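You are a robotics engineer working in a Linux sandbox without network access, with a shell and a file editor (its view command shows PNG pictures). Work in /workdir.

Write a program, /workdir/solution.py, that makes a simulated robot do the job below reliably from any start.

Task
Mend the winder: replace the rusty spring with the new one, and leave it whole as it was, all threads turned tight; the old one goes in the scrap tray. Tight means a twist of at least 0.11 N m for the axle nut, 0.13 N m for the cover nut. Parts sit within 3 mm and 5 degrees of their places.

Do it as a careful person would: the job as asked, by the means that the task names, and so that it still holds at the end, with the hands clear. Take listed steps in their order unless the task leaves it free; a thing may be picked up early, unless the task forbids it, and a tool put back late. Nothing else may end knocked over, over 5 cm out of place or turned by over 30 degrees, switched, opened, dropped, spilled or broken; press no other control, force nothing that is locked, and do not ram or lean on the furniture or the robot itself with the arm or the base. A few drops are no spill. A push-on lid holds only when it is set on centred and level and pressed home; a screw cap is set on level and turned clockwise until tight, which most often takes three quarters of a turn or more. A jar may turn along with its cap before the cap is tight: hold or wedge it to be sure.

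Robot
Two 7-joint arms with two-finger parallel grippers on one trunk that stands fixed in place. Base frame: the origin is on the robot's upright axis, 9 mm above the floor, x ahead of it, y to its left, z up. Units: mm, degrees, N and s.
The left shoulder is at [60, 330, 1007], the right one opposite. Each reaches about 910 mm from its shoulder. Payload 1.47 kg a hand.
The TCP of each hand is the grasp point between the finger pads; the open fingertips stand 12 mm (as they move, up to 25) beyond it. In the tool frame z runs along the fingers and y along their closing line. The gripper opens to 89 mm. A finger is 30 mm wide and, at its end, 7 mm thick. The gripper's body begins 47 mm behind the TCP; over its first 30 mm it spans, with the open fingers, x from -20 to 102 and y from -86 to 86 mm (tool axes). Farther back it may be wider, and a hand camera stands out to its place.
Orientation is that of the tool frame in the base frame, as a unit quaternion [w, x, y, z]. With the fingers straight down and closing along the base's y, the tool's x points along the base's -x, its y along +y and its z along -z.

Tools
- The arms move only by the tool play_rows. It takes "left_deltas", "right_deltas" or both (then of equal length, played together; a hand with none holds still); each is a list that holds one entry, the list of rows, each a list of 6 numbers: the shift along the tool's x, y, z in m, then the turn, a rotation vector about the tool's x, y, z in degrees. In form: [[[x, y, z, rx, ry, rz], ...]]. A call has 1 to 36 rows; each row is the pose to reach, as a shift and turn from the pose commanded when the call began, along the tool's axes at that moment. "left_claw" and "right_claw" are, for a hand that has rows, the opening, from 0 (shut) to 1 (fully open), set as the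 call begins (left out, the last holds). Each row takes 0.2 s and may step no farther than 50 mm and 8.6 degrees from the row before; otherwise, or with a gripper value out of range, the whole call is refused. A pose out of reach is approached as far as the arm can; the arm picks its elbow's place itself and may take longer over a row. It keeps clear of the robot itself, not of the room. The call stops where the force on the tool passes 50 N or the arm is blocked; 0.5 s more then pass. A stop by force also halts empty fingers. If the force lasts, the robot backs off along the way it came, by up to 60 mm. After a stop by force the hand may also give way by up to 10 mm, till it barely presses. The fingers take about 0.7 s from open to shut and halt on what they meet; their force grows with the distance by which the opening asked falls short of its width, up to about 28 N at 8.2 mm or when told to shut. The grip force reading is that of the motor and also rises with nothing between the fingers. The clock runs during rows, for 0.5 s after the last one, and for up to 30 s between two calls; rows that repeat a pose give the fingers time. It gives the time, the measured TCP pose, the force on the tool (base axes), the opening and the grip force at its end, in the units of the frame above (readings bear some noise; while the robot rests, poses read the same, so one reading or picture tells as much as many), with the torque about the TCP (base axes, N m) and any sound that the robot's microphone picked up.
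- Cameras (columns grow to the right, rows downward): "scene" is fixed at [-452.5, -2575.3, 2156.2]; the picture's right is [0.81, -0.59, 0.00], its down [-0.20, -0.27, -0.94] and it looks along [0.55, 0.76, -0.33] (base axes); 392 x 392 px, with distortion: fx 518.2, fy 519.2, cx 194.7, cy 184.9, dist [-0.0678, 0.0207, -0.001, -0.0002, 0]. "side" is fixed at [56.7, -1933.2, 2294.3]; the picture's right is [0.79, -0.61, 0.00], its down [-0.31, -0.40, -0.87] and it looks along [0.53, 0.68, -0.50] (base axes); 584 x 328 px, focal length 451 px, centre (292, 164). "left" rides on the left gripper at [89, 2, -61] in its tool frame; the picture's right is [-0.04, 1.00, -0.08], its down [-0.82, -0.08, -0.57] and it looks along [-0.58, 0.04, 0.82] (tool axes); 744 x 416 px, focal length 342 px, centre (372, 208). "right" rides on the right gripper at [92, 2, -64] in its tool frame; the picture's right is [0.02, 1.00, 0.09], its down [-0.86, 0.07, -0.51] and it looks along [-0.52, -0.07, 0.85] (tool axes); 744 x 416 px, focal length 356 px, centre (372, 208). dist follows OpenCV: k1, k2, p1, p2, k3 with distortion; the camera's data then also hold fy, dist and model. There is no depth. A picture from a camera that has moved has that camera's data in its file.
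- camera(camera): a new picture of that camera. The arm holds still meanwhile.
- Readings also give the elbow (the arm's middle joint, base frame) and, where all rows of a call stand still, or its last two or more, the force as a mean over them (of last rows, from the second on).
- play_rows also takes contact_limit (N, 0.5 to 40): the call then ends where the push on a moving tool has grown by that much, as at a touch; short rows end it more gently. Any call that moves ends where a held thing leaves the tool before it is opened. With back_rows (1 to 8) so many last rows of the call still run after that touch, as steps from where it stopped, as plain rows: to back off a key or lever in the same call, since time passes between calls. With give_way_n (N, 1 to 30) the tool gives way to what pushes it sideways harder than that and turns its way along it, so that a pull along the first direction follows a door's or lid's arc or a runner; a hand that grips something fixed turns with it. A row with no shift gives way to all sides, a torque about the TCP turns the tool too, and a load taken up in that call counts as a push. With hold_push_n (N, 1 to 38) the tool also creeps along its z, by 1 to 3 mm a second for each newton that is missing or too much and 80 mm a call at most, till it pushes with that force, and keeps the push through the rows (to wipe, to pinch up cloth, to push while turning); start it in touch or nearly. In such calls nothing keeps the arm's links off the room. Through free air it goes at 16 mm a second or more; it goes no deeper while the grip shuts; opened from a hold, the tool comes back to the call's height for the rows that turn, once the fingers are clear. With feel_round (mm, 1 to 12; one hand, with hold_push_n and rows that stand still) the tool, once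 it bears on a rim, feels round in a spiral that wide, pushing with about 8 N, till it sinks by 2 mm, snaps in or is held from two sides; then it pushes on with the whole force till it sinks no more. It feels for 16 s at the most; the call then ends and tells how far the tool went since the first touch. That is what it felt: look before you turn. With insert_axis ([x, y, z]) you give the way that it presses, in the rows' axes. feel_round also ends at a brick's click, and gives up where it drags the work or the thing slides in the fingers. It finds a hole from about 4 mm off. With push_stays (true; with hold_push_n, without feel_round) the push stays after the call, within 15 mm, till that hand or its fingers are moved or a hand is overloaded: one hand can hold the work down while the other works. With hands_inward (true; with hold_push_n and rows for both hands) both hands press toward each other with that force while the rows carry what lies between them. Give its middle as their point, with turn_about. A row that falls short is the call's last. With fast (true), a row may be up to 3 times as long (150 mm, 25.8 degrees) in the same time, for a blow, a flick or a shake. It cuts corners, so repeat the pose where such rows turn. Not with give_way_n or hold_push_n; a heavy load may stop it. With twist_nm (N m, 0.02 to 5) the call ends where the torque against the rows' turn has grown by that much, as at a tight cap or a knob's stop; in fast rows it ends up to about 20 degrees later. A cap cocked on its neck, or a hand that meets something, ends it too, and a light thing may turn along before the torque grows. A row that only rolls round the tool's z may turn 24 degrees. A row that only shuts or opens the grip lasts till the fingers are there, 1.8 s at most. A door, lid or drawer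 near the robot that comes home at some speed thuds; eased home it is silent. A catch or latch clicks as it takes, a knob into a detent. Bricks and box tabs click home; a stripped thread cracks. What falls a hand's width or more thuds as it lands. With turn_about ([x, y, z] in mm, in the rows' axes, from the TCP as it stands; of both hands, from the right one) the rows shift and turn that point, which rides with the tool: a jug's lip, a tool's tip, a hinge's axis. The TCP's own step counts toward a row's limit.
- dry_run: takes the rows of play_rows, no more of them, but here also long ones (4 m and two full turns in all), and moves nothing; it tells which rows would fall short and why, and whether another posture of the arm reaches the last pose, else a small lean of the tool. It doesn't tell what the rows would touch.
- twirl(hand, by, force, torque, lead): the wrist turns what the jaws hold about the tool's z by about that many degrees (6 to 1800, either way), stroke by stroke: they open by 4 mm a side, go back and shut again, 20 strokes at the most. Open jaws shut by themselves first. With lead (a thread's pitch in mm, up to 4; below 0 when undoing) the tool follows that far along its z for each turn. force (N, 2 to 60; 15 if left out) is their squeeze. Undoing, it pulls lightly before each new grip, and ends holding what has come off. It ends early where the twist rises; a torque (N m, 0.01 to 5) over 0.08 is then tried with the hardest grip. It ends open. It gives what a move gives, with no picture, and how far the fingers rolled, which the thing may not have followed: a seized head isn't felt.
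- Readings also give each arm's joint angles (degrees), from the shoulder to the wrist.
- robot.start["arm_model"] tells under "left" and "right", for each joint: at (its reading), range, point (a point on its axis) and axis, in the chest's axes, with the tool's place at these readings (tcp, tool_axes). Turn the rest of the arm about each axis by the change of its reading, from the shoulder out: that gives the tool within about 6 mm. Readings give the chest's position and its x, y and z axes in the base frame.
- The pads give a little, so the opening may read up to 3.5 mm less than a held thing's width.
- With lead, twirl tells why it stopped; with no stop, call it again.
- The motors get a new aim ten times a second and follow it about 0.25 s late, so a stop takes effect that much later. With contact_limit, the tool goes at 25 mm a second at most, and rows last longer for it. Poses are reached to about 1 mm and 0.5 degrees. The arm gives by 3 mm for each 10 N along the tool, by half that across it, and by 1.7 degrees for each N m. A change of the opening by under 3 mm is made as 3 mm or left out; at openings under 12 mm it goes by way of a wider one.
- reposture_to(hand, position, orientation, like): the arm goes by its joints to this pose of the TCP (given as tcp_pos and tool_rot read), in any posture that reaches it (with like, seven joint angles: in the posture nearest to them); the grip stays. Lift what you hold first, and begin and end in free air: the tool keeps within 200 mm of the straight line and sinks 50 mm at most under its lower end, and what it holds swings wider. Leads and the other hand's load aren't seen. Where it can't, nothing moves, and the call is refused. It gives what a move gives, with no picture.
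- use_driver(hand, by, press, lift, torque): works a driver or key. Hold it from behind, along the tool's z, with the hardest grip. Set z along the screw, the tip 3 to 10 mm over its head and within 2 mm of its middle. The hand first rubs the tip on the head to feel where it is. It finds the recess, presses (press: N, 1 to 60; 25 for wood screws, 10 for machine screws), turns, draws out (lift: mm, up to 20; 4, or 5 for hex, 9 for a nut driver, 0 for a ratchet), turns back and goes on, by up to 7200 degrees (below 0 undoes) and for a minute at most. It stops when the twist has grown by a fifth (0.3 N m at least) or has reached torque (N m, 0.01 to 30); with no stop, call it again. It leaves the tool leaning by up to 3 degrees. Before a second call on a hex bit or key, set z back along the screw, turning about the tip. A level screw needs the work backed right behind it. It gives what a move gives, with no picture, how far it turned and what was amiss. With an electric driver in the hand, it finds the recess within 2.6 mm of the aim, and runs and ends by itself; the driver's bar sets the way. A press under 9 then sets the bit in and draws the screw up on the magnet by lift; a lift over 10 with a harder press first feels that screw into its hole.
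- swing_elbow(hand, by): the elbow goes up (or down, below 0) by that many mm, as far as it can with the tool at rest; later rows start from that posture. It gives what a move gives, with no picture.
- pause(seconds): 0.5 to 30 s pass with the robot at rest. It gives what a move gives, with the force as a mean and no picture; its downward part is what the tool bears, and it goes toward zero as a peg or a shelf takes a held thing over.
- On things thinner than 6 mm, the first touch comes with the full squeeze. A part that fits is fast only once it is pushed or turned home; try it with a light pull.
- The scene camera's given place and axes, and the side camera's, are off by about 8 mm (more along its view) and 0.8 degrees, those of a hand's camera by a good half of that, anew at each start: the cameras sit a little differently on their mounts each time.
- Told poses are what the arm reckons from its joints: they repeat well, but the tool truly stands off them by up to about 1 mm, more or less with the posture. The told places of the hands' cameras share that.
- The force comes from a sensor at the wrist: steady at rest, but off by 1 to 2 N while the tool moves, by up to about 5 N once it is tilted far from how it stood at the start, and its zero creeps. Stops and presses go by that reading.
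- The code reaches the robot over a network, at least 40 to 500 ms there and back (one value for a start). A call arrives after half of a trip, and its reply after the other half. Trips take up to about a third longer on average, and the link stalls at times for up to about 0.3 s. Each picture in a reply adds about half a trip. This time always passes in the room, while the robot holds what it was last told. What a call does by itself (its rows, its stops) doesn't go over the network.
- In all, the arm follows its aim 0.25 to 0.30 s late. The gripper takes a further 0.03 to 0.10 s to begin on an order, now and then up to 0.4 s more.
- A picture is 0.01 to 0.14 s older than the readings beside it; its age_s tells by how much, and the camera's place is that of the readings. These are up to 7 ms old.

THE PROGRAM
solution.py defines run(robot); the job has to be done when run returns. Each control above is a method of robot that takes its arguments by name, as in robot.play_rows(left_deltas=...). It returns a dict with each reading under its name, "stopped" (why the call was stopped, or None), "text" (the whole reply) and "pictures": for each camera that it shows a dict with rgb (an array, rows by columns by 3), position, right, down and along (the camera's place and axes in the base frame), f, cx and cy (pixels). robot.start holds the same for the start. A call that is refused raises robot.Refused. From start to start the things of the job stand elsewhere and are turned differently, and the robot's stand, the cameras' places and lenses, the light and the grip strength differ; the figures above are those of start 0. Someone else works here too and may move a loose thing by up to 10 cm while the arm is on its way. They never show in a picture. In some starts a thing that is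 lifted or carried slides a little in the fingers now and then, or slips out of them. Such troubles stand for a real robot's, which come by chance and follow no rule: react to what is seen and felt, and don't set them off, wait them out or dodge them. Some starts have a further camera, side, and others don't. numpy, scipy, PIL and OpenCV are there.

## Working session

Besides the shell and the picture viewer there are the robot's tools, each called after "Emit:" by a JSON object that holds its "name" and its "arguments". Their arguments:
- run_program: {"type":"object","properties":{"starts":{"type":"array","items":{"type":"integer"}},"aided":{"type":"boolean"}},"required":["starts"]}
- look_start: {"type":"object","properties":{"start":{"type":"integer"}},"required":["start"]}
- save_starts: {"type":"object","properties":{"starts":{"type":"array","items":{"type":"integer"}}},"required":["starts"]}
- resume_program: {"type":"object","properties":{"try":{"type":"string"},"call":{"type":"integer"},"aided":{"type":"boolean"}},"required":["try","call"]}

Start 0 reads:
t: 0.0
left_tcp_pos: [467.9, 257.8, 989.5]
left_tool_rot: [0.0, 0.0, 1.0, -0.001]
left_wrist_force: [0.0, 0.0, -0.1]
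left_torque: [-0.01, 0.01, 0.0]
left_finger_gap: 88.8
left_grip_force: 0.0
left_joint angles: [91.3, -38.2, -66.3, 123.1, -35.4, 77.1, -140.5]
left_elbow: [112.0, 493.1, 1250.1]
right_tcp_pos: [427.2, -177.4, 1014.5]
right_tool_rot: [0.0, 0.0, 1.0, 0.0]
right_wrist_force: [0.0, -0.1, 0.0]
right_torque: [0.02, 0.0, 0.0]
right_finger_gap: 88.8
right_grip_force: 0.2
right_joint angles: [66.3, -20.1, -38.2, 124.7, -13.0, 71.8, -146.1]
right_elbow: [65.0, -400.2, 1295.9]
chest position: [0.0, -0.2, 1007.0]
chest axes: [[1.0, -0.0004, 0.0], [0.0004, 1.0, 0.0], [0.0, 0.0, 1.0]]
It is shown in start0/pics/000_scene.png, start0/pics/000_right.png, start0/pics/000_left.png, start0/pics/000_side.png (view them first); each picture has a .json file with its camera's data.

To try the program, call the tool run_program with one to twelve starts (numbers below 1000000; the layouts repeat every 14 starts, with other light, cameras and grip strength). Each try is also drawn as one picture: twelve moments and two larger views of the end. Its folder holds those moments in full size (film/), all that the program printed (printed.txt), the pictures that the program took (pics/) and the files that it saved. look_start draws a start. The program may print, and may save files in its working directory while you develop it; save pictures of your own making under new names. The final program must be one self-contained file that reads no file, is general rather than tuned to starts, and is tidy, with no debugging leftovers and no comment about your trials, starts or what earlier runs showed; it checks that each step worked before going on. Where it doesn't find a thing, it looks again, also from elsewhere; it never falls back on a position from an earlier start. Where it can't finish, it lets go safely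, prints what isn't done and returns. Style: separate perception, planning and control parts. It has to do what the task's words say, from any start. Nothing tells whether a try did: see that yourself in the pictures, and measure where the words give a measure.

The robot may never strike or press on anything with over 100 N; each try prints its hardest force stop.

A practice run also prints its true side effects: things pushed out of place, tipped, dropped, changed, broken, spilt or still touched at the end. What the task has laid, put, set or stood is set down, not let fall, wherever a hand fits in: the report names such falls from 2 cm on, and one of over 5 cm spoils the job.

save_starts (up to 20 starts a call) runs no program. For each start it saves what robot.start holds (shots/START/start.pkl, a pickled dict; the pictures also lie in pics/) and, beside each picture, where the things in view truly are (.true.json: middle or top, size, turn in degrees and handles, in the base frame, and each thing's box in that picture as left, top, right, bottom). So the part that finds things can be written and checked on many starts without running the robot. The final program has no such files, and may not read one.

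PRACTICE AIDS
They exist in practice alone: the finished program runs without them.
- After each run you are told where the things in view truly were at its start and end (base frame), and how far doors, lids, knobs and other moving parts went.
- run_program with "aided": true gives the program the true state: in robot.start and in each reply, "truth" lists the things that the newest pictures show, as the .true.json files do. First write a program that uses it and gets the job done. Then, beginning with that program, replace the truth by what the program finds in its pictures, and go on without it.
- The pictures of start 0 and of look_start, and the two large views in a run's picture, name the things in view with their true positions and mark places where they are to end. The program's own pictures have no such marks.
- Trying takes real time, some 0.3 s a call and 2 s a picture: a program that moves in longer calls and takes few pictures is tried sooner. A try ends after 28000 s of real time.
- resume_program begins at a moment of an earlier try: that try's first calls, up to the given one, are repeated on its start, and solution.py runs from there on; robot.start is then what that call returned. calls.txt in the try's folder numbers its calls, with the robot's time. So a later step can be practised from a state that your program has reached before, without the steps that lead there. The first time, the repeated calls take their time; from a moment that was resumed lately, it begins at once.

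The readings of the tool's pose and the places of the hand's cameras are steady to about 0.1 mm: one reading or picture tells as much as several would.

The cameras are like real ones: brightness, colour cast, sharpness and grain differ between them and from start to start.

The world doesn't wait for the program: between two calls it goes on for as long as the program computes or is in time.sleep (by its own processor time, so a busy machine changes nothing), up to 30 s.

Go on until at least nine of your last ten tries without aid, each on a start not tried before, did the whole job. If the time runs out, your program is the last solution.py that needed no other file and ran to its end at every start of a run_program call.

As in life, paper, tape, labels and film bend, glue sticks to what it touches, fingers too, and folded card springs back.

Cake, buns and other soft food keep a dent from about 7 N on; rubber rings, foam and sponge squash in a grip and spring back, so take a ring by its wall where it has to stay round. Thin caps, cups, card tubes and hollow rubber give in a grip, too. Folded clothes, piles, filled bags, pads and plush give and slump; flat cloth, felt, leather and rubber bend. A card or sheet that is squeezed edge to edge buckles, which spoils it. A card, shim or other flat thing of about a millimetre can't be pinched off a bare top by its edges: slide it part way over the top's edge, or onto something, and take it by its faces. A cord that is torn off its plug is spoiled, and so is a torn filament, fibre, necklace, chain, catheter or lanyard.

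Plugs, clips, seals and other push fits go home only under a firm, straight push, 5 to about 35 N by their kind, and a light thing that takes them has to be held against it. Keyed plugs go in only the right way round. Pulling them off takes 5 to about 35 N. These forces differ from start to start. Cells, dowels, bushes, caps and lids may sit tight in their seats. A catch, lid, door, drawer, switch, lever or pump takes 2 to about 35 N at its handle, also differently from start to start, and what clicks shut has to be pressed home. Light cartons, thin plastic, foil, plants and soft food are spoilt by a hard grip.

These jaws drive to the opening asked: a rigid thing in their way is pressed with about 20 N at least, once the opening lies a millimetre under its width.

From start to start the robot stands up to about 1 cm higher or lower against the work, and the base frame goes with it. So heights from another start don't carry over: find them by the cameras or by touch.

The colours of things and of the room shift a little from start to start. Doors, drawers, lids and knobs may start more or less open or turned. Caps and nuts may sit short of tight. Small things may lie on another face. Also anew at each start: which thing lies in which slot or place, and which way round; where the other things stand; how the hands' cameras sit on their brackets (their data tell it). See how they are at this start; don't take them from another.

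```bash
cd /workdir; ls -laR . | head -60; cat start0/pics/*.json
```

```text
.:
total 16
drwxr-xr-x  4 agent agent 4096 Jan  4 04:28 .
drwxr-xr-x 22 root  root  4096 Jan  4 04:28 ..
drwxr-xr-x  2 agent agent 4096 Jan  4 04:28 pics
drwxr-xr-x  3 agent agent 4096 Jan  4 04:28 start0

./pics:
total 8
drwxr-xr-x 2 agent agent 4096 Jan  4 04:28 .
drwxr-xr-x 4 agent agent 4096 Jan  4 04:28 ..

./start0:
total 12
drwxr-xr-x 3 agent agent 4096 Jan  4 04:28 .
drwxr-xr-x 4 agent agent 4096 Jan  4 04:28 ..
drwxr-xr-x 2 agent agent 4096 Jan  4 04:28 pics

./start0/pics:
total 1412
drwxr-xr-x 2 agent agent   4096 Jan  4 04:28 .
drwxr-xr-x 3 agent agent   4096 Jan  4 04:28 ..
-rw-r--r-- 1 agent agent    195 Jan  1  1970 000_left.json
-rw-r--r-- 1 agent agent 460504 Jan  1  1970 000_left.png
-rw-r--r-- 1 agent agent    198 Jan  1  1970 000_right.json
-rw-r--r-- 1 agent agent 362601 Jan  1  1970 000_right.png
-rw-r--r-- 1 agent agent    276 Jan  1  1970 000_scene.json
-rw-r--r-- 1 agent agent 255038 Jan  1  1970 000_scene.png
-rw-r--r-- 1 agent agent    196 Jan  1  1970 000_side.json
-rw-r--r-- 1 agent agent 333495 Jan  1  1970 000_side.png
{"position": [379.3, 259.2, 1051.2], "right": [0.0398, 0.9962, 0.0772], "down": [0.8169, -0.077, 0.5717], "along": [0.5755, 0.0403, -0.8169], "f": 342.2, "cx": 372.0, "cy": 208.0, "age_s": 0.098}{"position": [334.9, -174.9, 1077.8], "right": [-0.0259, 0.9954, -0.0926], "down": [0.857, 0.0698, 0.5106], "along": [0.5147, -0.0662, -0.8548], "f": 356.0, "cx": 372.0, "cy": 208.0, "age_s": 0.086}{"position": [-452.5, -2575.3, 2156.2], "right": [0.8086, -0.5883, 0.0], "down": [-0.197, -0.2708, -0.9423], "along": [0.5543, 0.762, -0.3349], "f": 518.2, "cx": 194.7, "cy": 184.9, "fy": 519.2, "dist": [-0.0678, 0.0207, -0.001, -0.0002, 0], "model": "radial", "age_s":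 0.105}{"position": [56.7, -1933.2, 2294.3], "right": [0.7892, -0.6141, 0.0], "down": [-0.3074, -0.395, -0.8657], "along": [0.5317, 0.6832, -0.5006], "f": 450.6, "cx": 292.0, "cy": 164.0, "age_s": 0.104}
```

View /workdir/start0/pics/000_scene.png

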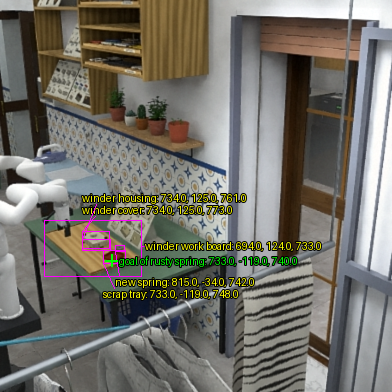

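View /workdir/start0/pics/000_right.png

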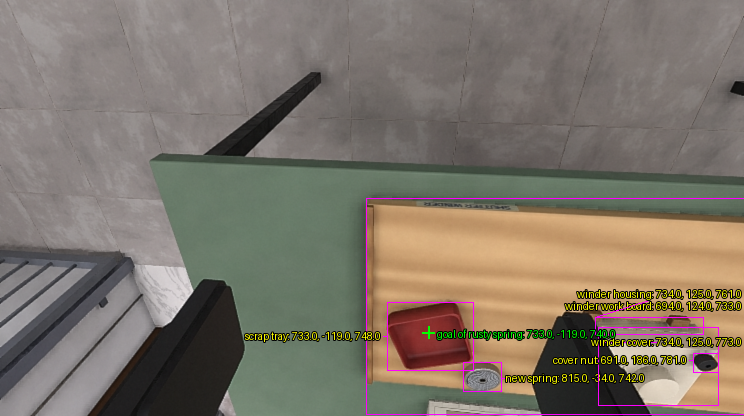

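View /workdir/start0/pics/000_left.png

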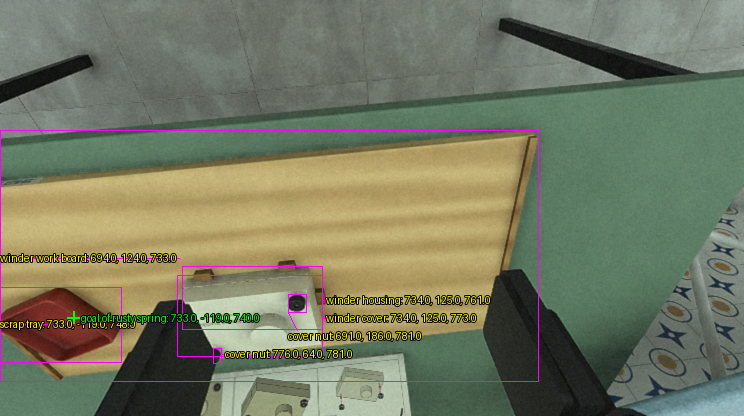

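View /workdir/start0/pics/000_side.png

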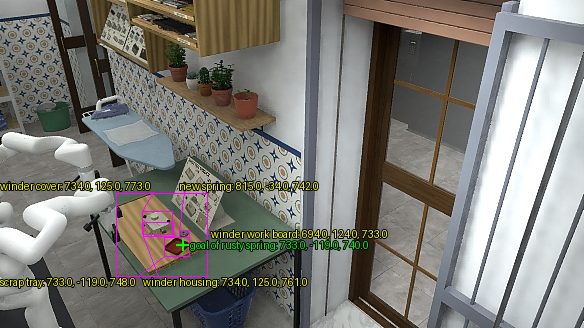

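Emit:
{"name": "save_starts", "arguments": {"starts": [0,1,2,3,4,5,6,7,8,9,10,11,12,13]}}

```text
shots/0: start.pkl, pics/000_scene.true.json, pics/000_right.true.json, pics/000_left.true.json, pics/000_side.true.json
shots/1: start.pkl, pics/000_scene.true.json, pics/000_right.true.json, pics/000_left.true.json, pics/000_side.true.json
shots/2: start.pkl, pics/000_scene.true.json, pics/000_right.true.json, pics/000_left.true.json, pics/000_side.true.json
shots/3: start.pkl, pics/000_scene.true.json, pics/000_right.true.json, pics/000_left.true.json, pics/000_side.true.json
shots/4: start.pkl, pics/000_scene.true.json, pics/000_right.true.json, pics/000_left.true.json, pics/000_side.true.json
shots/5: start.pkl, pics/000_scene.true.json, pics/000_right.true.json, pics/000_left.true.json, pics/000_side.true.json
shots/6: start.pkl, pics/000_scene.true.json, pics/000_right.true.json, pics/000_left.true.json, pics/000_side.true.json
shots/7: start.pkl, pics/000_scene.true.json, pics/000_right.true.json, pics/000_left.true.json, pics/000_side.true.json
shots/8: start.pkl, pics/000_scene.true.json, pics/000_right.true.json, pics/000_left.true.json, pics/000_side.true.json
shots/9: start.pkl, pics/000_scene.true.json, pics/000_right.true.json, pics/000_left.true.json, pics/000_side.true.json
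shots/10: start.pkl, pics/000_scene.true.json, pics/000_right.true.json, pics/000_left.true.json, pics/000_side.true.json
shots/11: start.pkl, pics/000_scene.true.json, pics/000_right.true.json, pics/000_left.true.json, pics/000_side.true.json
shots/12: start.pkl, pics/000_scene.true.json, pics/000_right.true.json, pics/000_left.true.json, pics/000_side.true.json
shots/13: start.pkl, pics/000_scene.true.json, pics/000_right.true.json, pics/000_left.true.json, pics/000_side.true.json
```

```bash
cd /workdir; nproc; free -g; python3 -c "import cv2, numpy, scipy, sys; print(cv2.__version__, numpy.__version__, scipy.__version__, sys.version)"; pip list 2>/dev/null | head -50
```

```text
2
               total        used        free      shared  buff/cache   available
Mem:               3           0           3           0           0           3
Swap:              0           0           0
4.12.0 2.3.5 1.16.1 3.13.15 (main, Aug  5 2026, 12:25:43) [GCC 15.3.0]
```

```bash
cd /workdir; cat shots/0/pics/000_left.true.json; echo; cat shots/0/pics/000_scene.true.json; echo; python3 -c "
import pickle
d=pickle.load(open('shots/0/start.pkl','rb'))
for k,v in d.items():
    if k=='pictures':
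        for kk,vv in v.items(): print(kk,{a:(b if a!='rgb' else b.shape) for a,b in vv.items()})
    else: print(k,':',v)
"
```

```text
{"time_s": 0.0, "things": [{"name": "new spring", "centre": [815.0, -34.0, 742.0], "size": [52.0, 49.0, 12.0], "yaw": -58.0, "tilt": 0, "foot_top_z": [736.0, 748.0]}, {"name": "winder cover", "centre": [734.0, 125.0, 773.0], "size": [150.0, 108.0, 43.0], "yaw": -88.0, "tilt": 0, "foot_top_z": [752.0, 795.0], "box": [177, 275, 322, 356]}, {"name": "cover nut", "centre": [691.0, 186.0, 781.0], "size": [20.0, 20.0, 12.0], "yaw": -88.0, "tilt": 0, "foot_top_z": [775.0, 787.0], "box": [288, 294, 306, 312]}, {"name": "cover nut", "centre": [776.0, 64.0, 781.0], "size": [20.0, 20.0, 12.0], "yaw": 180.0, "tilt": 0, "foot_top_z": [775.0, 787.0], "box": [213, 348, 221, 363]}, {"name": "winder scrap", "top": [733.0, -119.0, 740.0], "size": [89.0, 89.0], "yaw": 111.0}, {"name": "winder work board", "centre": [694.0, 124.0, 733.0], "size": [660.0, 320.0, 24.0], "yaw": -88.0, "tilt": 0, "foot_top_z": [721.0, 745.0], "box": [0, 130, 538, 381]}, {"name": "winder housing", "centre": [734.0, 125.0, 761.0], "size": [150.0, 108.0, 50.0], "yaw": -88.0, "tilt": 0, "foot_top_z": [736.0, 786.0], "box": [182, 266, 322, 329]}, {"name": "scrap tray", "centre": [733.0, -119.0, 748.0], "size": [95.0, 95.0, 24.0], "yaw": 111.0, "tilt": 0, "foot_top_z": [736.0, 760.0], "box": [0, 287, 121, 362]}]}
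{"time_s": 0.0, "things": [{"name": "new spring", "centre": [815.0, -34.0, 742.0], "size": [52.0, 49.0, 12.0], "yaw": -58.0, "tilt": 0, "foot_top_z": [736.0, 748.0], "box": [115, 245, 124, 251]}, {"name": "winder cover", "centre": [734.0, 125.0, 773.0], "size": [150.0, 108.0, 43.0], "yaw": -88.0, "tilt": 0, "foot_top_z": [752.0, 795.0], "box": [82, 231, 109, 248]}, {"name": "cover nut", "centre": [691.0, 186.0, 781.0], "size": [20.0, 20.0, 12.0], "yaw": -88.0, "tilt": 0, "foot_top_z": [775.0, 787.0]}, {"name": "cover nut", "centre": [776.0, 64.0, 781.0], "size": [20.0, 20.0, 12.0], "yaw": 180.0, "tilt": 0, "foot_top_z": [775.0, 787.0]}, {"name": "winder scrap", "top": [733.0, -119.0, 740.0], "size": [89.0, 89.0], "yaw": 111.0}, {"name": "winder work board", "centre": [694.0, 124.0, 733.0], "size": [660.0, 320.0, 24.0], "yaw": -88.0, "tilt": 0, "foot_top_z": [721.0, 745.0], "box": [44, 220, 141, 276]}, {"name": "winder housing", "centre": [734.0, 125.0, 761.0], "size": [150.0, 108.0, 50.0], "yaw": -88.0, "tilt": 0, "foot_top_z": [736.0, 786.0], "box": [82, 239, 110, 250]}, {"name": "scrap tray", "centre": [733.0, -119.0, 748.0], "size": [95.0, 95.0, 24.0], "yaw": 111.0, "tilt": 0, "foot_top_z": [736.0, 760.0], "box": [103, 250, 125, 263]}]}
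stopped : None
text : t: 0.0
left_tcp_pos: [467.9, 257.8, 989.5]
left_tool_rot: [0.0, 0.0, 1.0, -0.001]
left_wrist_force: [0.0, 0.0, -0.1]
left_torque: [-0.01, 0.01, 0.0]
left_finger_gap: 88.8
left_grip_force: 0.0
left_joint angles: [91.3, -38.2, -66.3, 123.1, -35.4, 77.1, -140.5]
left_elbow: [112.0, 493.1, 1250.1]
right_tcp_pos: [427.2, -177.4, 1014.5]
right_tool_rot: [0.0, 0.0, 1.0, 0.0]
right_wrist_force: [0.0, -0.1, 0.0]
right_torque: [0.02, 0.0, 0.0]
right_finger_gap: 88.8
right_grip_force: 0.2
right_joint angles: [66.3, -20.1, -38.2, 124.7, -13.0, 71.8, -146.1]
right_elbow: [65.0, -400.2, 1295.9]
chest position: [0.0, -0.2, 1007.0]
chest axes: [[1.0, -0.0004, 0.0], [0.0004, 1.0, 0.0], [0.0, 0.0, 1.0]]
t : 0.0
left_tcp_pos : [467.9, 257.8, 989.5]
left_tool_rot : [0.0, 0.0, 1.0, -0.001]
left_wrist_force : [0.0, 0.0, -0.1]
left_torque : [-0.01, 0.01, 0.0]
left_finger_gap : 88.8
left_grip_force : 0.0
left_joint angles : [91.3, -38.2, -66.3, 123.1, -35.4, 77.1, -140.5]
left_elbow : [112.0, 493.1, 1250.1]
right_tcp_pos : [427.2, -177.4, 1014.5]
right_tool_rot : [0.0, 0.0, 1.0, 0.0]
right_wrist_force : [0.0, -0.1, 0.0]
right_torque : [0.02, 0.0, 0.0]
right_finger_gap : 88.8
right_grip_force : 0.2
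right_joint angles : [66.3, -20.1, -38.2, 124.7, -13.0, 71.8, -146.1]
right_elbow : [65.0, -400.2, 1295.9]
chest position : [0.0, -0.2, 1007.0]
chest axes : [[1.0, -0.0004, 0.0], [0.0004, 1.0, 0.0], [0.0, 0.0, 1.0]]
scene {'position': array([ -452.5, -2575.3,  2156.2]), 'right': array([ 0.8086, -0.5883,  0.    ]), 'down': array([-0.197 , -0.2708, -0.9423]), 'along': array([ 0.5543,  0.762 , -0.3349]), 'f': 518.2, 'cx': 194.7, 'cy': 184.9, 'fy': 519.2, 'dist': array([-0.0678,  0.0207, -0.001 , -0.0002,  0.    ]), 'model': 'radial', 'age_s': 0.105, 'rgb': (392, 392, 3)}
right {'position': array([ 334.9, -174.9, 1077.8]), 'right': array([-0.0259,  0.9954, -0.0926]), 'down': array([0.857 , 0.0698, 0.5106]), 'along': array([ 0.5147, -0.0662, -0.8548]), 'f': 356.0, 'cx': 372.0, 'cy': 208.0, 'age_s': 0.086, 'rgb': (416, 744, 3)}
left {'position': array([ 379.3,  259.2, 1051.2]), 'right': array([0.0398, 0.9962, 0.0772]), 'down': array([ 0.8169, -0.077 ,  0.5717]), 'along': array([ 0.5755,  0.0403, -0.8169]), 'f': 342.2, 'cx': 372.0, 'cy': 208.0, 'age_s': 0.098, 'rgb': (416, 744, 3)}
side {'position': array([   56.7, -1933.2,  2294.3]), 'right': array([ 0.7892, -0.6141,  0.    ]), 'down': array([-0.3074, -0.395 , -0.8657]), 'along': array([ 0.5317,  0.6832, -0.5006]), 'f': 450.6, 'cx': 292.0, 'cy': 164.0, 'age_s': 0.104, 'rgb': (328, 584, 3)}
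arm_model : {'left': {'at': [91.3, -38.19, -66.27, 123.13, -35.42, 77.13, -140.52], 'range': [[-175.0, 175.0], [-116.0, 118.0], [-175.0, 175.0], [-3.0, 181.0], [-175.0, 175.0], [-95.0, 178.0], [-175.0, 175.0]], 'point': [[60.0, 330.0, 0.0], [60.0, 330.0, 0.0], [64.1, 511.1, 230.3], [111.8, 493.4, 243.4], [409.0, 306.9, 229.1], [409.0, 306.9, 229.1], [467.7, 258.4, 132.2]], 'axis': [[0.0, 0.0, -1.0], [0.9997, -0.0227, 0.0], [-0.014, -0.6181, -0.786], [0.4186, 0.7102, -0.566], [-0.7528, 0.62, 0.2213], [0.6356, 0.7721, -0.001], [-0.0005, 0.0018, 1.0]], 'slides': [False, False, False, False, False, False, False], 'tcp': [467.8, 258.2, -17.6], 'tool_axes': [[-1.0, -0.0004, -0.0005], [-0.0004, 1.0, -0.0018], [0.0005, -0.0018, -1.0]]}, 'right': {'at': [66.27, -20.09, -38.2, 124.65, -12.96, 71.82, -146.1], 'range': [[-175.0, 175.0], [-116.0, 118.0], [-175.0, 175.0], [-3.0, 181.0], [-175.0, 175.0], [-95.0, 178.0], [-175.0, 175.0]], 'point': [[60.0, -330.0, 0.0], [60.0, -330.0, 0.0], [19.5, -422.2, 275.2], [64.8, -399.7, 289.3], [364.1, -219.5, 254.3], [364.1, -219.5, 254.3], [427.2, -177.1, 157.3]], 'axis': [[0.0, 0.0, 1.0], [-0.9155, 0.4024, 0.0], [-0.1383, -0.3145, 0.9391], [-0.4858, 0.8479, 0.2124], [0.7886, 0.5299, -0.3119], [-0.5579, 0.8299, -0.0007], [0.0005, -0.0005, -1.0]], 'slides': [False, False, False, False, False, False, False], 'tcp': [427.3, -177.2, 7.5], 'tool_axes': [[-1.0, -0.0002, -0.0005], [-0.0002, 1.0, -0.0005], [0.0005, -0.0005, -1.0]]}}
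```

```bash
cd /workdir; python3 -c "
import json,glob,pickle
for s in range(14):
    d=pickle.load(open(f'shots/{s}/start.pkl','rb'))
    print(s, d['left_tcp_pos'], d['right_tcp_pos'], d['left_tool_rot'], list(d['pictures']))
    seen={}
    for f in glob.glob(f'shots/{s}/pics/*.true.json'):
        j=json.load(open(f))
        for t in (j if isinstance(j,list) else j.get('things',j)):
            t=dict(t); 
            for k in list(t):
                if 'box' in k: t.pop(k)
            seen[json.dumps(t)]=1
    for k in sorted(seen): print('   ',k)
" | cut -c1-250 | head -150
```

```text
0 [467.9, 257.8, 989.5] [427.2, -177.4, 1014.5] [0.0, 0.0, 1.0, -0.001] ['scene', 'right', 'left', 'side']
    {"name": "cover nut", "centre": [691.0, 186.0, 781.0], "size": [20.0, 20.0, 12.0], "yaw": -88.0, "tilt": 0, "foot_top_z": [775.0, 787.0]}
    {"name": "cover nut", "centre": [776.0, 64.0, 781.0], "size": [20.0, 20.0, 12.0], "yaw": 180.0, "tilt": 0, "foot_top_z": [775.0, 787.0]}
    {"name": "new spring", "centre": [815.0, -34.0, 742.0], "size": [52.0, 49.0, 12.0], "yaw": -58.0, "tilt": 0, "foot_top_z": [736.0, 748.0]}
    {"name": "scrap tray", "centre": [733.0, -119.0, 748.0], "size": [95.0, 95.0, 24.0], "yaw": 111.0, "tilt": 0, "foot_top_z": [736.0, 760.0]}
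    {"name": "winder cover", "centre": [734.0, 125.0, 773.0], "size": [150.0, 108.0, 43.0], "yaw": -88.0, "tilt": 0, "foot_top_z": [752.0, 795.0]}
    {"name": "winder housing", "centre": [734.0, 125.0, 761.0], "size": [150.0, 108.0, 50.0], "yaw": -88.0, "tilt": 0, "foot_top_z": [736.0, 786.0]}
    {"name": "winder scrap", "top": [733.0, -119.0, 740.0], "size": [89.0, 89.0], "yaw": 111.0}
    {"name": "winder work board", "centre": [694.0, 124.0, 733.0], "size": [660.0, 320.0, 24.0], "yaw": -88.0, "tilt": 0, "foot_top_z": [721.0, 745.0]}
1 [421.4, 192.0, 1039.6] [439.4, -145.0, 992.1] [0.0, -0.001, 1.0, 0.0] ['scene', 'right', 'left', 'side']
    {"name": "cover nut", "centre": [687.0, 154.0, 797.0], "size": [20.0, 20.0, 12.0], "yaw": -88.0, "tilt": 0, "foot_top_z": [791.0, 803.0]}
    {"name": "cover nut", "centre": [773.0, 33.0, 797.0], "size": [20.0, 20.0, 12.0], "yaw": -88.0, "tilt": 0, "foot_top_z": [791.0, 803.0]}
    {"name": "new spring", "centre": [654.0, -69.0, 758.0], "size": [52.0, 49.0, 12.0], "yaw": -44.0, "tilt": 0, "foot_top_z": [752.0, 764.0]}
    {"name": "scrap tray", "centre": [719.0, -176.0, 764.0], "size": [95.0, 95.0, 24.0], "yaw": -83.0, "tilt": 0, "foot_top_z": [752.0, 776.0]}
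    {"name": "winder cover", "centre": [730.0, 93.0, 789.0], "size": [150.0, 108.0, 43.0], "yaw": -88.0, "tilt": 0, "foot_top_z": [768.0, 811.0]}
    {"name": "winder housing", "centre": [730.0, 93.0, 777.0], "size": [150.0, 108.0, 50.0], "yaw": -88.0, "tilt": 0, "foot_top_z": [752.0, 802.0]}
    {"name": "winder scrap", "top": [719.0, -176.0, 756.0], "size": [89.0, 89.0], "yaw": -83.0}
    {"name": "winder work board", "centre": [690.0, 92.0, 749.0], "size": [660.0, 320.0, 24.0], "yaw": -88.0, "tilt": 0, "foot_top_z": [737.0, 761.0]}
2 [463.2, 265.4, 1028.6] [426.0, -180.5, 1037.6] [0.001, 0.0, 1.0, -0.001] ['scene', 'right', 'left', 'side']
    {"name": "cover nut", "centre": [683.0, 177.0, 792.0], "size": [20.0, 20.0, 12.0], "yaw": -89.0, "tilt": 0, "foot_top_z": [786.0, 798.0]}
    {"name": "new spring", "centre": [705.0, -38.0, 753.0], "size": [52.0, 49.0, 12.0], "yaw": 76.0, "tilt": 0, "foot_top_z": [747.0, 759.0]}
    {"name": "scrap tray", "centre": [705.0, -140.0, 759.0], "size": [95.0, 95.0, 24.0], "yaw": 7.0, "tilt": 0, "foot_top_z": [747.0, 771.0]}
    {"name": "winder cover", "centre": [726.0, 116.0, 785.0], "size": [150.0, 108.0, 43.0], "yaw": -89.0, "tilt": 0, "foot_top_z": [763.0, 806.0]}
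    {"name": "winder housing", "centre": [726.0, 116.0, 773.0], "size": [150.0, 108.0, 50.0], "yaw": -89.0, "tilt": 0, "foot_top_z": [747.0, 798.0]}
    {"name": "winder scrap", "top": [705.0, -140.0, 751.0], "size": [89.0, 89.0], "yaw": 7.0}
    {"name": "winder work board", "centre": [685.0, 115.0, 744.0], "size": [660.0, 320.0, 24.0], "yaw": -89.0, "tilt": 0, "foot_top_z": [732.0, 756.0]}
3 [477.6, 330.9, 1038.9] [479.7, -119.1, 1027.1] [0.0, 0.0, 1.0, 0.0] ['scene', 'right', 'left', 'side']
    {"name": "cover nut", "centre": [697.0, 209.0, 799.0], "size": [20.0, 20.0, 12.0], "yaw": 32.0, "tilt": 0, "foot_top_z": [793.0, 805.0]}
    {"name": "new spring", "centre": [640.0, 1.0, 759.0], "size": [52.0, 49.0, 12.0], "yaw": 97.0, "tilt": 0, "foot_top_z": [753.0, 765.0]}
    {"name": "scrap tray", "centre": [819.0, -114.0, 765.0], "size": [95.0, 95.0, 24.0], "yaw": 152.0, "tilt": 0, "foot_top_z": [753.0, 777.0]}
    {"name": "winder cover", "centre": [736.0, 146.0, 791.0], "size": [150.0, 108.0, 43.0], "yaw": -92.0, "tilt": 0, "foot_top_z": [769.0, 812.0]}
    {"name": "winder housing", "centre": [736.0, 145.0, 778.0], "size": [150.0, 108.0, 50.0], "yaw": -92.0, "tilt": 0, "foot_top_z": [753.0, 803.0]}
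    {"name": "winder scrap", "top": [819.0, -114.0, 757.0], "size": [89.0, 89.0], "yaw": 152.0}
    {"name": "winder work board", "centre": [696.0, 147.0, 750.0], "size": [660.0, 320.0, 24.0], "yaw": -92.0, "tilt": 0, "foot_top_z": [738.0, 762.0]}
4 [401.3, 230.4, 1048.0] [422.4, -188.6, 1065.0] [0.0, 0.0, 1.0, 0.0] ['scene', 'right', 'left', 'side']
    {"name": "cover nut", "centre": [679.0, 159.0, 786.0], "size": [20.0, 20.0, 12.0], "yaw": -90.0, "tilt": 0, "foot_top_z": [780.0, 792.0]}
    {"name": "cover nut", "centre": [761.0, 35.0, 788.0], "size": [20.0, 20.0, 12.0], "yaw": -132.0, "tilt": 0, "foot_top_z": [782.0, 794.0]}
    {"name": "new spring", "centre": [821.0, -20.0, 747.0], "size": [52.0, 49.0, 12.0], "yaw": -89.0, "tilt": 0, "foot_top_z": [741.0, 753.0]}
    {"name": "scrap tray", "centre": [692.0, -150.0, 753.0], "size": [95.0, 95.0, 24.0], "yaw": -98.0, "tilt": 0, "foot_top_z": [741.0, 765.0]}
    {"name": "winder cover", "centre": [720.0, 97.0, 779.0], "size": [150.0, 108.0, 43.0], "yaw": -90.0, "tilt": 0, "foot_top_z": [757.0, 800.0]}
    {"name": "winder scrap", "top": [692.0, -150.0, 745.0], "size": [89.0, 89.0], "yaw": -98.0}
    {"name": "winder work board", "centre": [680.0, 97.0, 738.0], "size": [660.0, 320.0, 24.0], "yaw": -90.0, "tilt": 0, "foot_top_z": [726.0, 750.0]}
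5 [428.2, 268.2, 1004.8] [449.4, -111.2, 1000.0] [0.0, 0.0, 1.0, 0.0] ['scene', 'right', 'left', 'side']
    {"name": "cover nut", "centre": [685.0, 183.0, 796.0], "size": [20.0, 20.0, 12.0], "yaw": -86.0, "tilt": 0, "foot_top_z": [790.0, 802.0]}
    {"name": "cover nut", "centre": [775.0, 65.0, 797.0], "size": [20.0, 20.0, 12.0], "yaw": -151.0, "tilt": 0, "foot_top_z": [791.0, 803.0]}
    {"name": "new spring", "centre": [610.0, 52.0, 757.0], "size": [52.0, 49.0, 12.0], "yaw": 119.0, "tilt": 0, "foot_top_z": [751.0, 763.0]}
    {"name": "scrap tray", "centre": [750.0, -109.0, 763.0], "size": [95.0, 95.0, 24.0], "yaw": 134.0, "tilt": 0, "foot_top_z": [751.0, 775.0]}
    {"name": "winder cover", "centre": [730.0, 124.0, 788.0], "size": [150.0, 108.0, 43.0], "yaw": -86.0, "tilt": 0, "foot_top_z": [767.0, 810.0]}
    {"name": "winder housing", "centre": [730.0, 124.0, 776.0], "size": [150.0, 108.0, 50.0], "yaw": -86.0, "tilt": 0, "foot_top_z": [751.0, 801.0]}
    {"name": "winder scrap", "top": [750.0, -109.0, 755.0], "size": [89.0, 89.0], "yaw": 134.0}
    {"name": "winder work board", "centre": [690.0, 121.0, 748.0], "size": [660.0, 320.0, 24.0], "yaw": -86.0, "tilt": 0, "foot_top_z": [736.0, 760.0]}
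6 [446.2, 212.3, 983.4] [380.4, -92.7, 1078.2] [0.0, 0.0, 1.0, 0.0] ['scene', 'right', 'left', 'side']
    {"name": "cover nut", "centre": [692.0, 178.0, 783.0], "size": [20.0, 20.0, 12.0], "yaw": -87.0, "tilt": 0, "foot_top_z": [777.0, 789.0]}
    {"name": "cover nut", "centre": [782.0, 59.0, 784.0], "size": [20.0, 20.0, 12.0], "yaw": -8.0, "tilt": 0, "foot_top_z": [778.0, 790.0]}
    {"name": "new spring", "centre": [645.0, 82.0, 744.0], "size": [52.0, 49.0, 12.0], "yaw": 133.0, "tilt": 0, "foot_top_z": [738.0, 750.0]}
    {"name": "winder cover", "centre": [737.0, 119.0, 775.0], "size": [150.0, 108.0, 43.0], "yaw": -87.0, "tilt": 0, "foot_top_z": [754.0, 797.0]}
    {"name": "winder housing", "centre": [737.0, 119.0, 763.0], "size": [150.0, 108.0, 50.0], "yaw": -87.0, "tilt": 0, "foot_top_z": [738.0, 788.0]}
    {"name": "winder scrap", "top": [756.0, -132.0, 742.0], "size": [89.0, 89.0], "yaw": -88.0}
    {"name": "winder work board", "centre": [697.0, 116.0, 735.0], "size": [660.0, 320.0, 24.0], "yaw": -87.0, "tilt": 0, "foot_top_z": [723.0, 747.0]}
7 [426.8, 179.3, 1077.2] [468.8, -204.9, 1050.1] [0.0, -0.001, 1.0, 0.0] ['scene', 'right', 'left', 'side']
    {"name": "cover nut", "centre": [660.0, 122.0, 788.0], "size": [20.0, 20.0, 12.0], "yaw": -34.0, "tilt": 0, "foot_top_z": [782.0, 794.0]}
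    {"name": "cover nut", "centre": [756.0, 9.0, 787.0], "size": [20.0, 20.0, 12.0], "yaw": -83.0, "tilt": 0, "foot_top_z": [781.0, 793.0]}
    {"name": "new spring", "centre": [725.0, -86.0, 748.0], "size": [52.0, 49.0, 12.0], "yaw": 164.0, "tilt": 0, "foot_top_z": [742.0, 754.0]}
    {"name": "scrap tray", "centre": [752.0, -179.0, 754.0], "size": [95.0, 95.0, 24.0], "yaw": 12.0, "tilt": 0, "foot_top_z": [742.0, 766.0]}
    {"name": "winder cover", "centre": [708.0, 66.0, 779.0], "size": [150.0, 108.0, 43.0], "yaw": -83.0, "tilt": 0, "foot_top_z": [758.0, 801.0]}
    {"name": "winder housing", "centre": [708.0, 66.0, 767.0], "size": [150.0, 108.0, 50.0], "yaw": -83.0, "tilt": 0, "foot_top_z": [742.0, 792.0]}
    {"name": "winder scrap", "top": [752.0, -179.0, 746.0], "size": [89.0, 89.0], "yaw": 12.0}
    {"name": "winder work board", "centre": [669.0, 61.0, 739.0], "size": [660.0, 320.0, 24.0], "yaw": -83.0, "tilt": 0, "foot_top_z": [727.0, 751.0]}
8 [420.9, 191.0, 1029.9] [430.4, -170.4, 1061.6] [0.0, 0.0, 1.0, 0.0] ['scene', 'right', 'left', 'side']
    {"name": "cover nut", "centre": [699.0, 200.0, 788.0], "size": [20.0, 20.0, 12.0], "yaw": -58.0, "tilt": 0, "foot_top_z": [782.0, 794.0]}
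    {"name": "cover nut", "centre": [773.0, 71.0, 788.0], "size": [20.0, 20.0, 12.0], "yaw": -92.0, "tilt": 0, "foot_top_z": [782.0, 794.0]}
    {"name": "new spring", "centre": [766.0, 14.0, 748.0], "size": [52.0, 49.0, 12.0], "yaw": 176.0, "tilt": 0, "foot_top_z": [742.0, 754.0]}
    {"name": "scrap tray", "centre": [685.0, -117.0, 754.0], "size": [95.0, 95.0, 24.0], "yaw": 164.0, "tilt": 0, "foot_top_z": [742.0, 766.0]}
    {"name": "winder cover", "centre": [736.0, 135.0, 780.0], "size": [150.0, 108.0, 43.0], "yaw": -94.0, "tilt": 0, "foot_top_z": [758.0, 802.0]}
    {"name": "winder housing", "centre": [736.0, 135.0, 767.0], "size": [150.0, 108.0, 50.0], "yaw": -94.0, "tilt": 0, "foot_top_z": [742.0, 793.0]}
    {"name": "winder scrap", "top": [685.0, -117.0, 746.0], "size": [89.0, 89.0], "yaw": 164.0}
    {"name": "winder work board", "centre": [696.0, 138.0, 739.0], "size": [660.0, 320.0, 24.0], "yaw": -94.0, "tilt": 0, "foot_top_z": [727.0, 751.0]}
9 [466.0, 261.0, 993.5] [373.0, -118.4, 1070.6] [0.001, -0.001, 1.0, -0.002] ['scene', 'right', 'left', 'side']
    {"name": "cover nut", "centre": [697.0, 180.0, 792.0], "size": [20.0, 20.0, 12.0], "yaw": 61.0, "tilt": 0, "foot_top_z": [786.0, 798.0]}
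    {"name": "cover nut", "centre": [793.0, 66.0, 791.0], "size": [20.0, 20.0, 12.0], "yaw": 52.0, "tilt": 0, "foot_top_z": [785.0, 797.0]}
    {"name": "new spring", "centre": [624.0, 75.0, 752.0], "size": [52.0, 49.0, 12.0], "yaw": -121.0, "tilt": 0, "foot_top_z": [746.0, 758.0]}
    {"name": "winder cover", "centre": [745.0, 123.0, 784.0], "size": [150.0, 108.0, 43.0], "yaw": -83.0, "tilt": 0, "foot_top_z": [762.0, 806.0]}
    {"name": "winder housing", "centre": [745.0, 123.0, 771.0], "size": [150.0, 108.0, 50.0], "yaw": -83.0, "tilt": 0, "foot_top_z": [746.0, 796.0]}
    {"name": "winder scrap", "top": [744.0, -140.0, 750.0], "size": [89.0, 89.0], "yaw": 168.0}
    {"name": "winder work board", "centre": [705.0, 118.0, 743.0], "size": [660.0, 320.0, 24.0], "yaw": -83.0, "tilt": 0, "foot_top_z": [731.0, 755.0]}
10 [466.1, 261.1, 981.4] [440.4, -142.8, 1043.2] [0.001, 0.001, 1.0, 0.0] ['scene', 'right', 'left', 'side']
    {"name": "cover nut", "centre": [692.0, 183.0, 781.0], "size": [20.0, 20.0, 12.0], "yaw": 130.0, "tilt": 0, "foot_top_z": [775.0, 787.0]}
    {"name": "new spring", "centre": [792.0, -5.0, 742.0], "size": [52.0, 49.0, 12.0], "yaw": -175.0, "tilt": 0, "foot_top_z": [736.0, 748.0]}
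    {"name": "scrap tray", "centre": [678.0, -137.0, 748.0], "size": [95.0, 95.0, 24.0], "yaw": -5.0, "tilt": 0, "foot_top_z": [736.0, 760.0]}
    {"name": "winder cover", "centre": [728.0, 117.0, 773.0], "size": [150.0, 108.0, 43.0], "yaw": -95.0, "tilt": 0, "foot_top_z": [752.0, 795.0]}
    {"name": "winder housing", "centre": [728.0, 117.0, 761.0], "size": [150.0, 108.0, 50.0], "yaw": -95.0, "tilt": 0, "foot_top_z": [736.0, 786.0]}
    {"name": "winder scrap", "top": [678.0, -137.0, 740.0], "size": [89.0, 89.0], "yaw": -5.0}
    {"name": "winder work board", "centre": [688.0, 121.0, 733.0], "size": [660.0, 320.0, 24.0], "yaw": -95.0, "tilt": 0, "foot_top_z": [721.0, 745.0]}
11 [439.5, 223.1, 1053.1] [442.3, -136.6, 1032.1] [0.0, 0.0, 1.0, 0.0] ['scene', 'right', 'left', 'side']
    {"name": "cover nut", "centre": [680.0, 173.0, 797.0], "size": [20.0, 20.0, 12.0], "yaw": -88.0, "tilt": 0, "foot_top_z": [791.0, 803.0]}
    {"name": "cover nut", "centre": [766.0, 53.0, 798.0], "size": [20.0, 20.0, 12.0], "yaw": 100.0, "tilt": 0, "foot_top_z": [792.0, 804.0]}
    {"name": "new spring", "centre": [694.0, -20.0, 758.0], "size": [52.0, 49.0, 12.0], "yaw": 87.0, "tilt": 0, "foot_top_z": [752.0, 764.0]}
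    {"name": "scrap tray", "centre": [732.0, -128.0, 764.0], "size": [95.0, 95.0, 24.0], "yaw": 104.0, "tilt": 0, "foot_top_z": [752.0, 776.0]}
    {"name": "winder cover", "centre": [723.0, 113.0, 789.0], "size": [150.0, 108.0, 43.0], "yaw": -88.0, "tilt": 0, "foot_top_z": [768.0, 811.0]}
    {"name": "winder housing", "centre": [723.0, 113.0, 777.0], "size": [150.0, 108.0, 50.0], "yaw": -88.0, "tilt": 0, "foot_top_z": [752.0, 802.0]}
    {"name": "winder scrap", "top": [732.0, -128.0, 756.0], "size": [89.0, 89.0], "yaw": 104.0}
    {"name": "winder work board", "centre": [683.0, 112.0, 749.0], "size": [660.0, 320.0, 24.0], "yaw": -88.0, "tilt": 0, "foot_top_z": [737.0, 761.0]}
12 [405.2, 223.4, 1039.4] [443.4, -133.3, 998.2] [0.0, 0.0, 1.0, 0.0] ['scene', 'right', 'left', 'side']
    {"name": "cover nut", "centre": [689.0, 173.0, 798.0], "size": [20.0, 20.0, 12.0], "yaw": 9.0, "tilt": 0, "foot_top_z": [792.0, 804.0]}
    {"name": "cover nut", "centre": [778.0, 54.0, 799.0], "size": [20.0, 20.0, 12.0], "yaw": 3.0, "tilt": 0, "foot_top_z": [793.0, 805.0]}
    {"name": "new spring", "centre": [697.0, -51.0, 759.0], "size": [52.0, 49.0, 12.0], "yaw": -119.0, "tilt": 0, "foot_top_z": [753.0, 765.0]}
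    {"name": "scrap tray", "centre": [748.0, -139.0, 765.0], "size": [95.0, 95.0, 24.0], "yaw": 19.0, "tilt": 0, "foot_top_z": [753.0, 777.0]}
    {"name": "winder cover", "centre": [734.0, 114.0, 790.0], "size": [150.0, 108.0, 43.0], "yaw": -87.0, "tilt": 0, "foot_top_z": [769.0, 812.0]}
    {"name": "winder housing", "centre": [734.0, 114.0, 778.0], "size": [150.0, 108.0, 50.0], "yaw": -87.0, "tilt": 0, "foot_top_z": [753.0, 803.0]}
    {"name": "winder scrap", "top": [748.0, -139.0, 757.0], "size": [89.0, 89.0], "yaw": 19.0}
    {"name": "winder work board", "centre": [694.0, 112.0, 750.0], "size": [660.0, 320.0, 24.0], "yaw": -87.0, "tilt": 0, "foot_top_z": [738.0, 762.0]}
13 [432.8, 163.0, 1002.1] [436.1, -152.5, 1009.2] [0.0, 0.0, 1.0, -0.001] ['scene', 'right', 'left', 'side']
    {"name": "cover nut", "centre": [677.0, 137.0, 786.0], "size": [20.0, 20.0, 12.0], "yaw": -109.0, "tilt": 0, "foot_top_z": [780.0, 792.0]}
    {"name": "cover nut", "centre": [753.0, 9.0, 787.0], "size": [20.0, 20.0, 12.0], "yaw": -128.0, "tilt": 0, "foot_top_z": [781.0, 793.0]}
    {"name": "new spring", "centre": [662.0, -58.0, 746.0], "size": [52.0, 49.0, 12.0], "yaw": 169.0, "tilt": 0, "foot_top_z": [740.0, 752.0]}
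    {"name": "scrap tray", "centre": [713.0, -182.0, 752.0], "size": [95.0, 95.0, 24.0], "yaw": 50.0, "tilt": 0, "foot_top_z": [740.0, 764.0]}
    {"name": "winder cover", "centre": [715.0, 73.0, 778.0], "size": [150.0, 108.0, 43.0], "yaw": -93.0, "tilt": 0, "foot_top_z": [756.0, 799.0]}
    {"name": "winder housing", "centre": [715.0, 73.0, 765.0], "size": [150.0, 108.0, 50.0], "yaw": -93.0, "tilt": 0, "foot_top_z": [740.0, 790.0]}
    {"name": "winder scrap", "top": [713.0, -182.0, 744.0], "size": [89.0, 89.0], "yaw": 50.0}
    {"name": "winder work board", "centre": [675.0, 75.0, 737.0], "size": [660.0, 320.0, 24.0], "yaw": -93.0, "tilt": 0, "foot_top_z": [725.0, 749.0]}
```

```bash
cd /workdir; mkdir -p view; python3 -c "
import pickle,cv2,numpy as np
rows=[]
for s in range(1,7):
    d=pickle.load(open(f'shots/{s}/start.pkl','rb'))
    rows.append(np.hstack([d['pictures']['right']['rgb'],d['pictures']['left']['rgb']]))
im=np.vstack(rows[:4])
cv2.imwrite('view/m.png',im[:,:,::-1])
"
```

```text
(no output)
```

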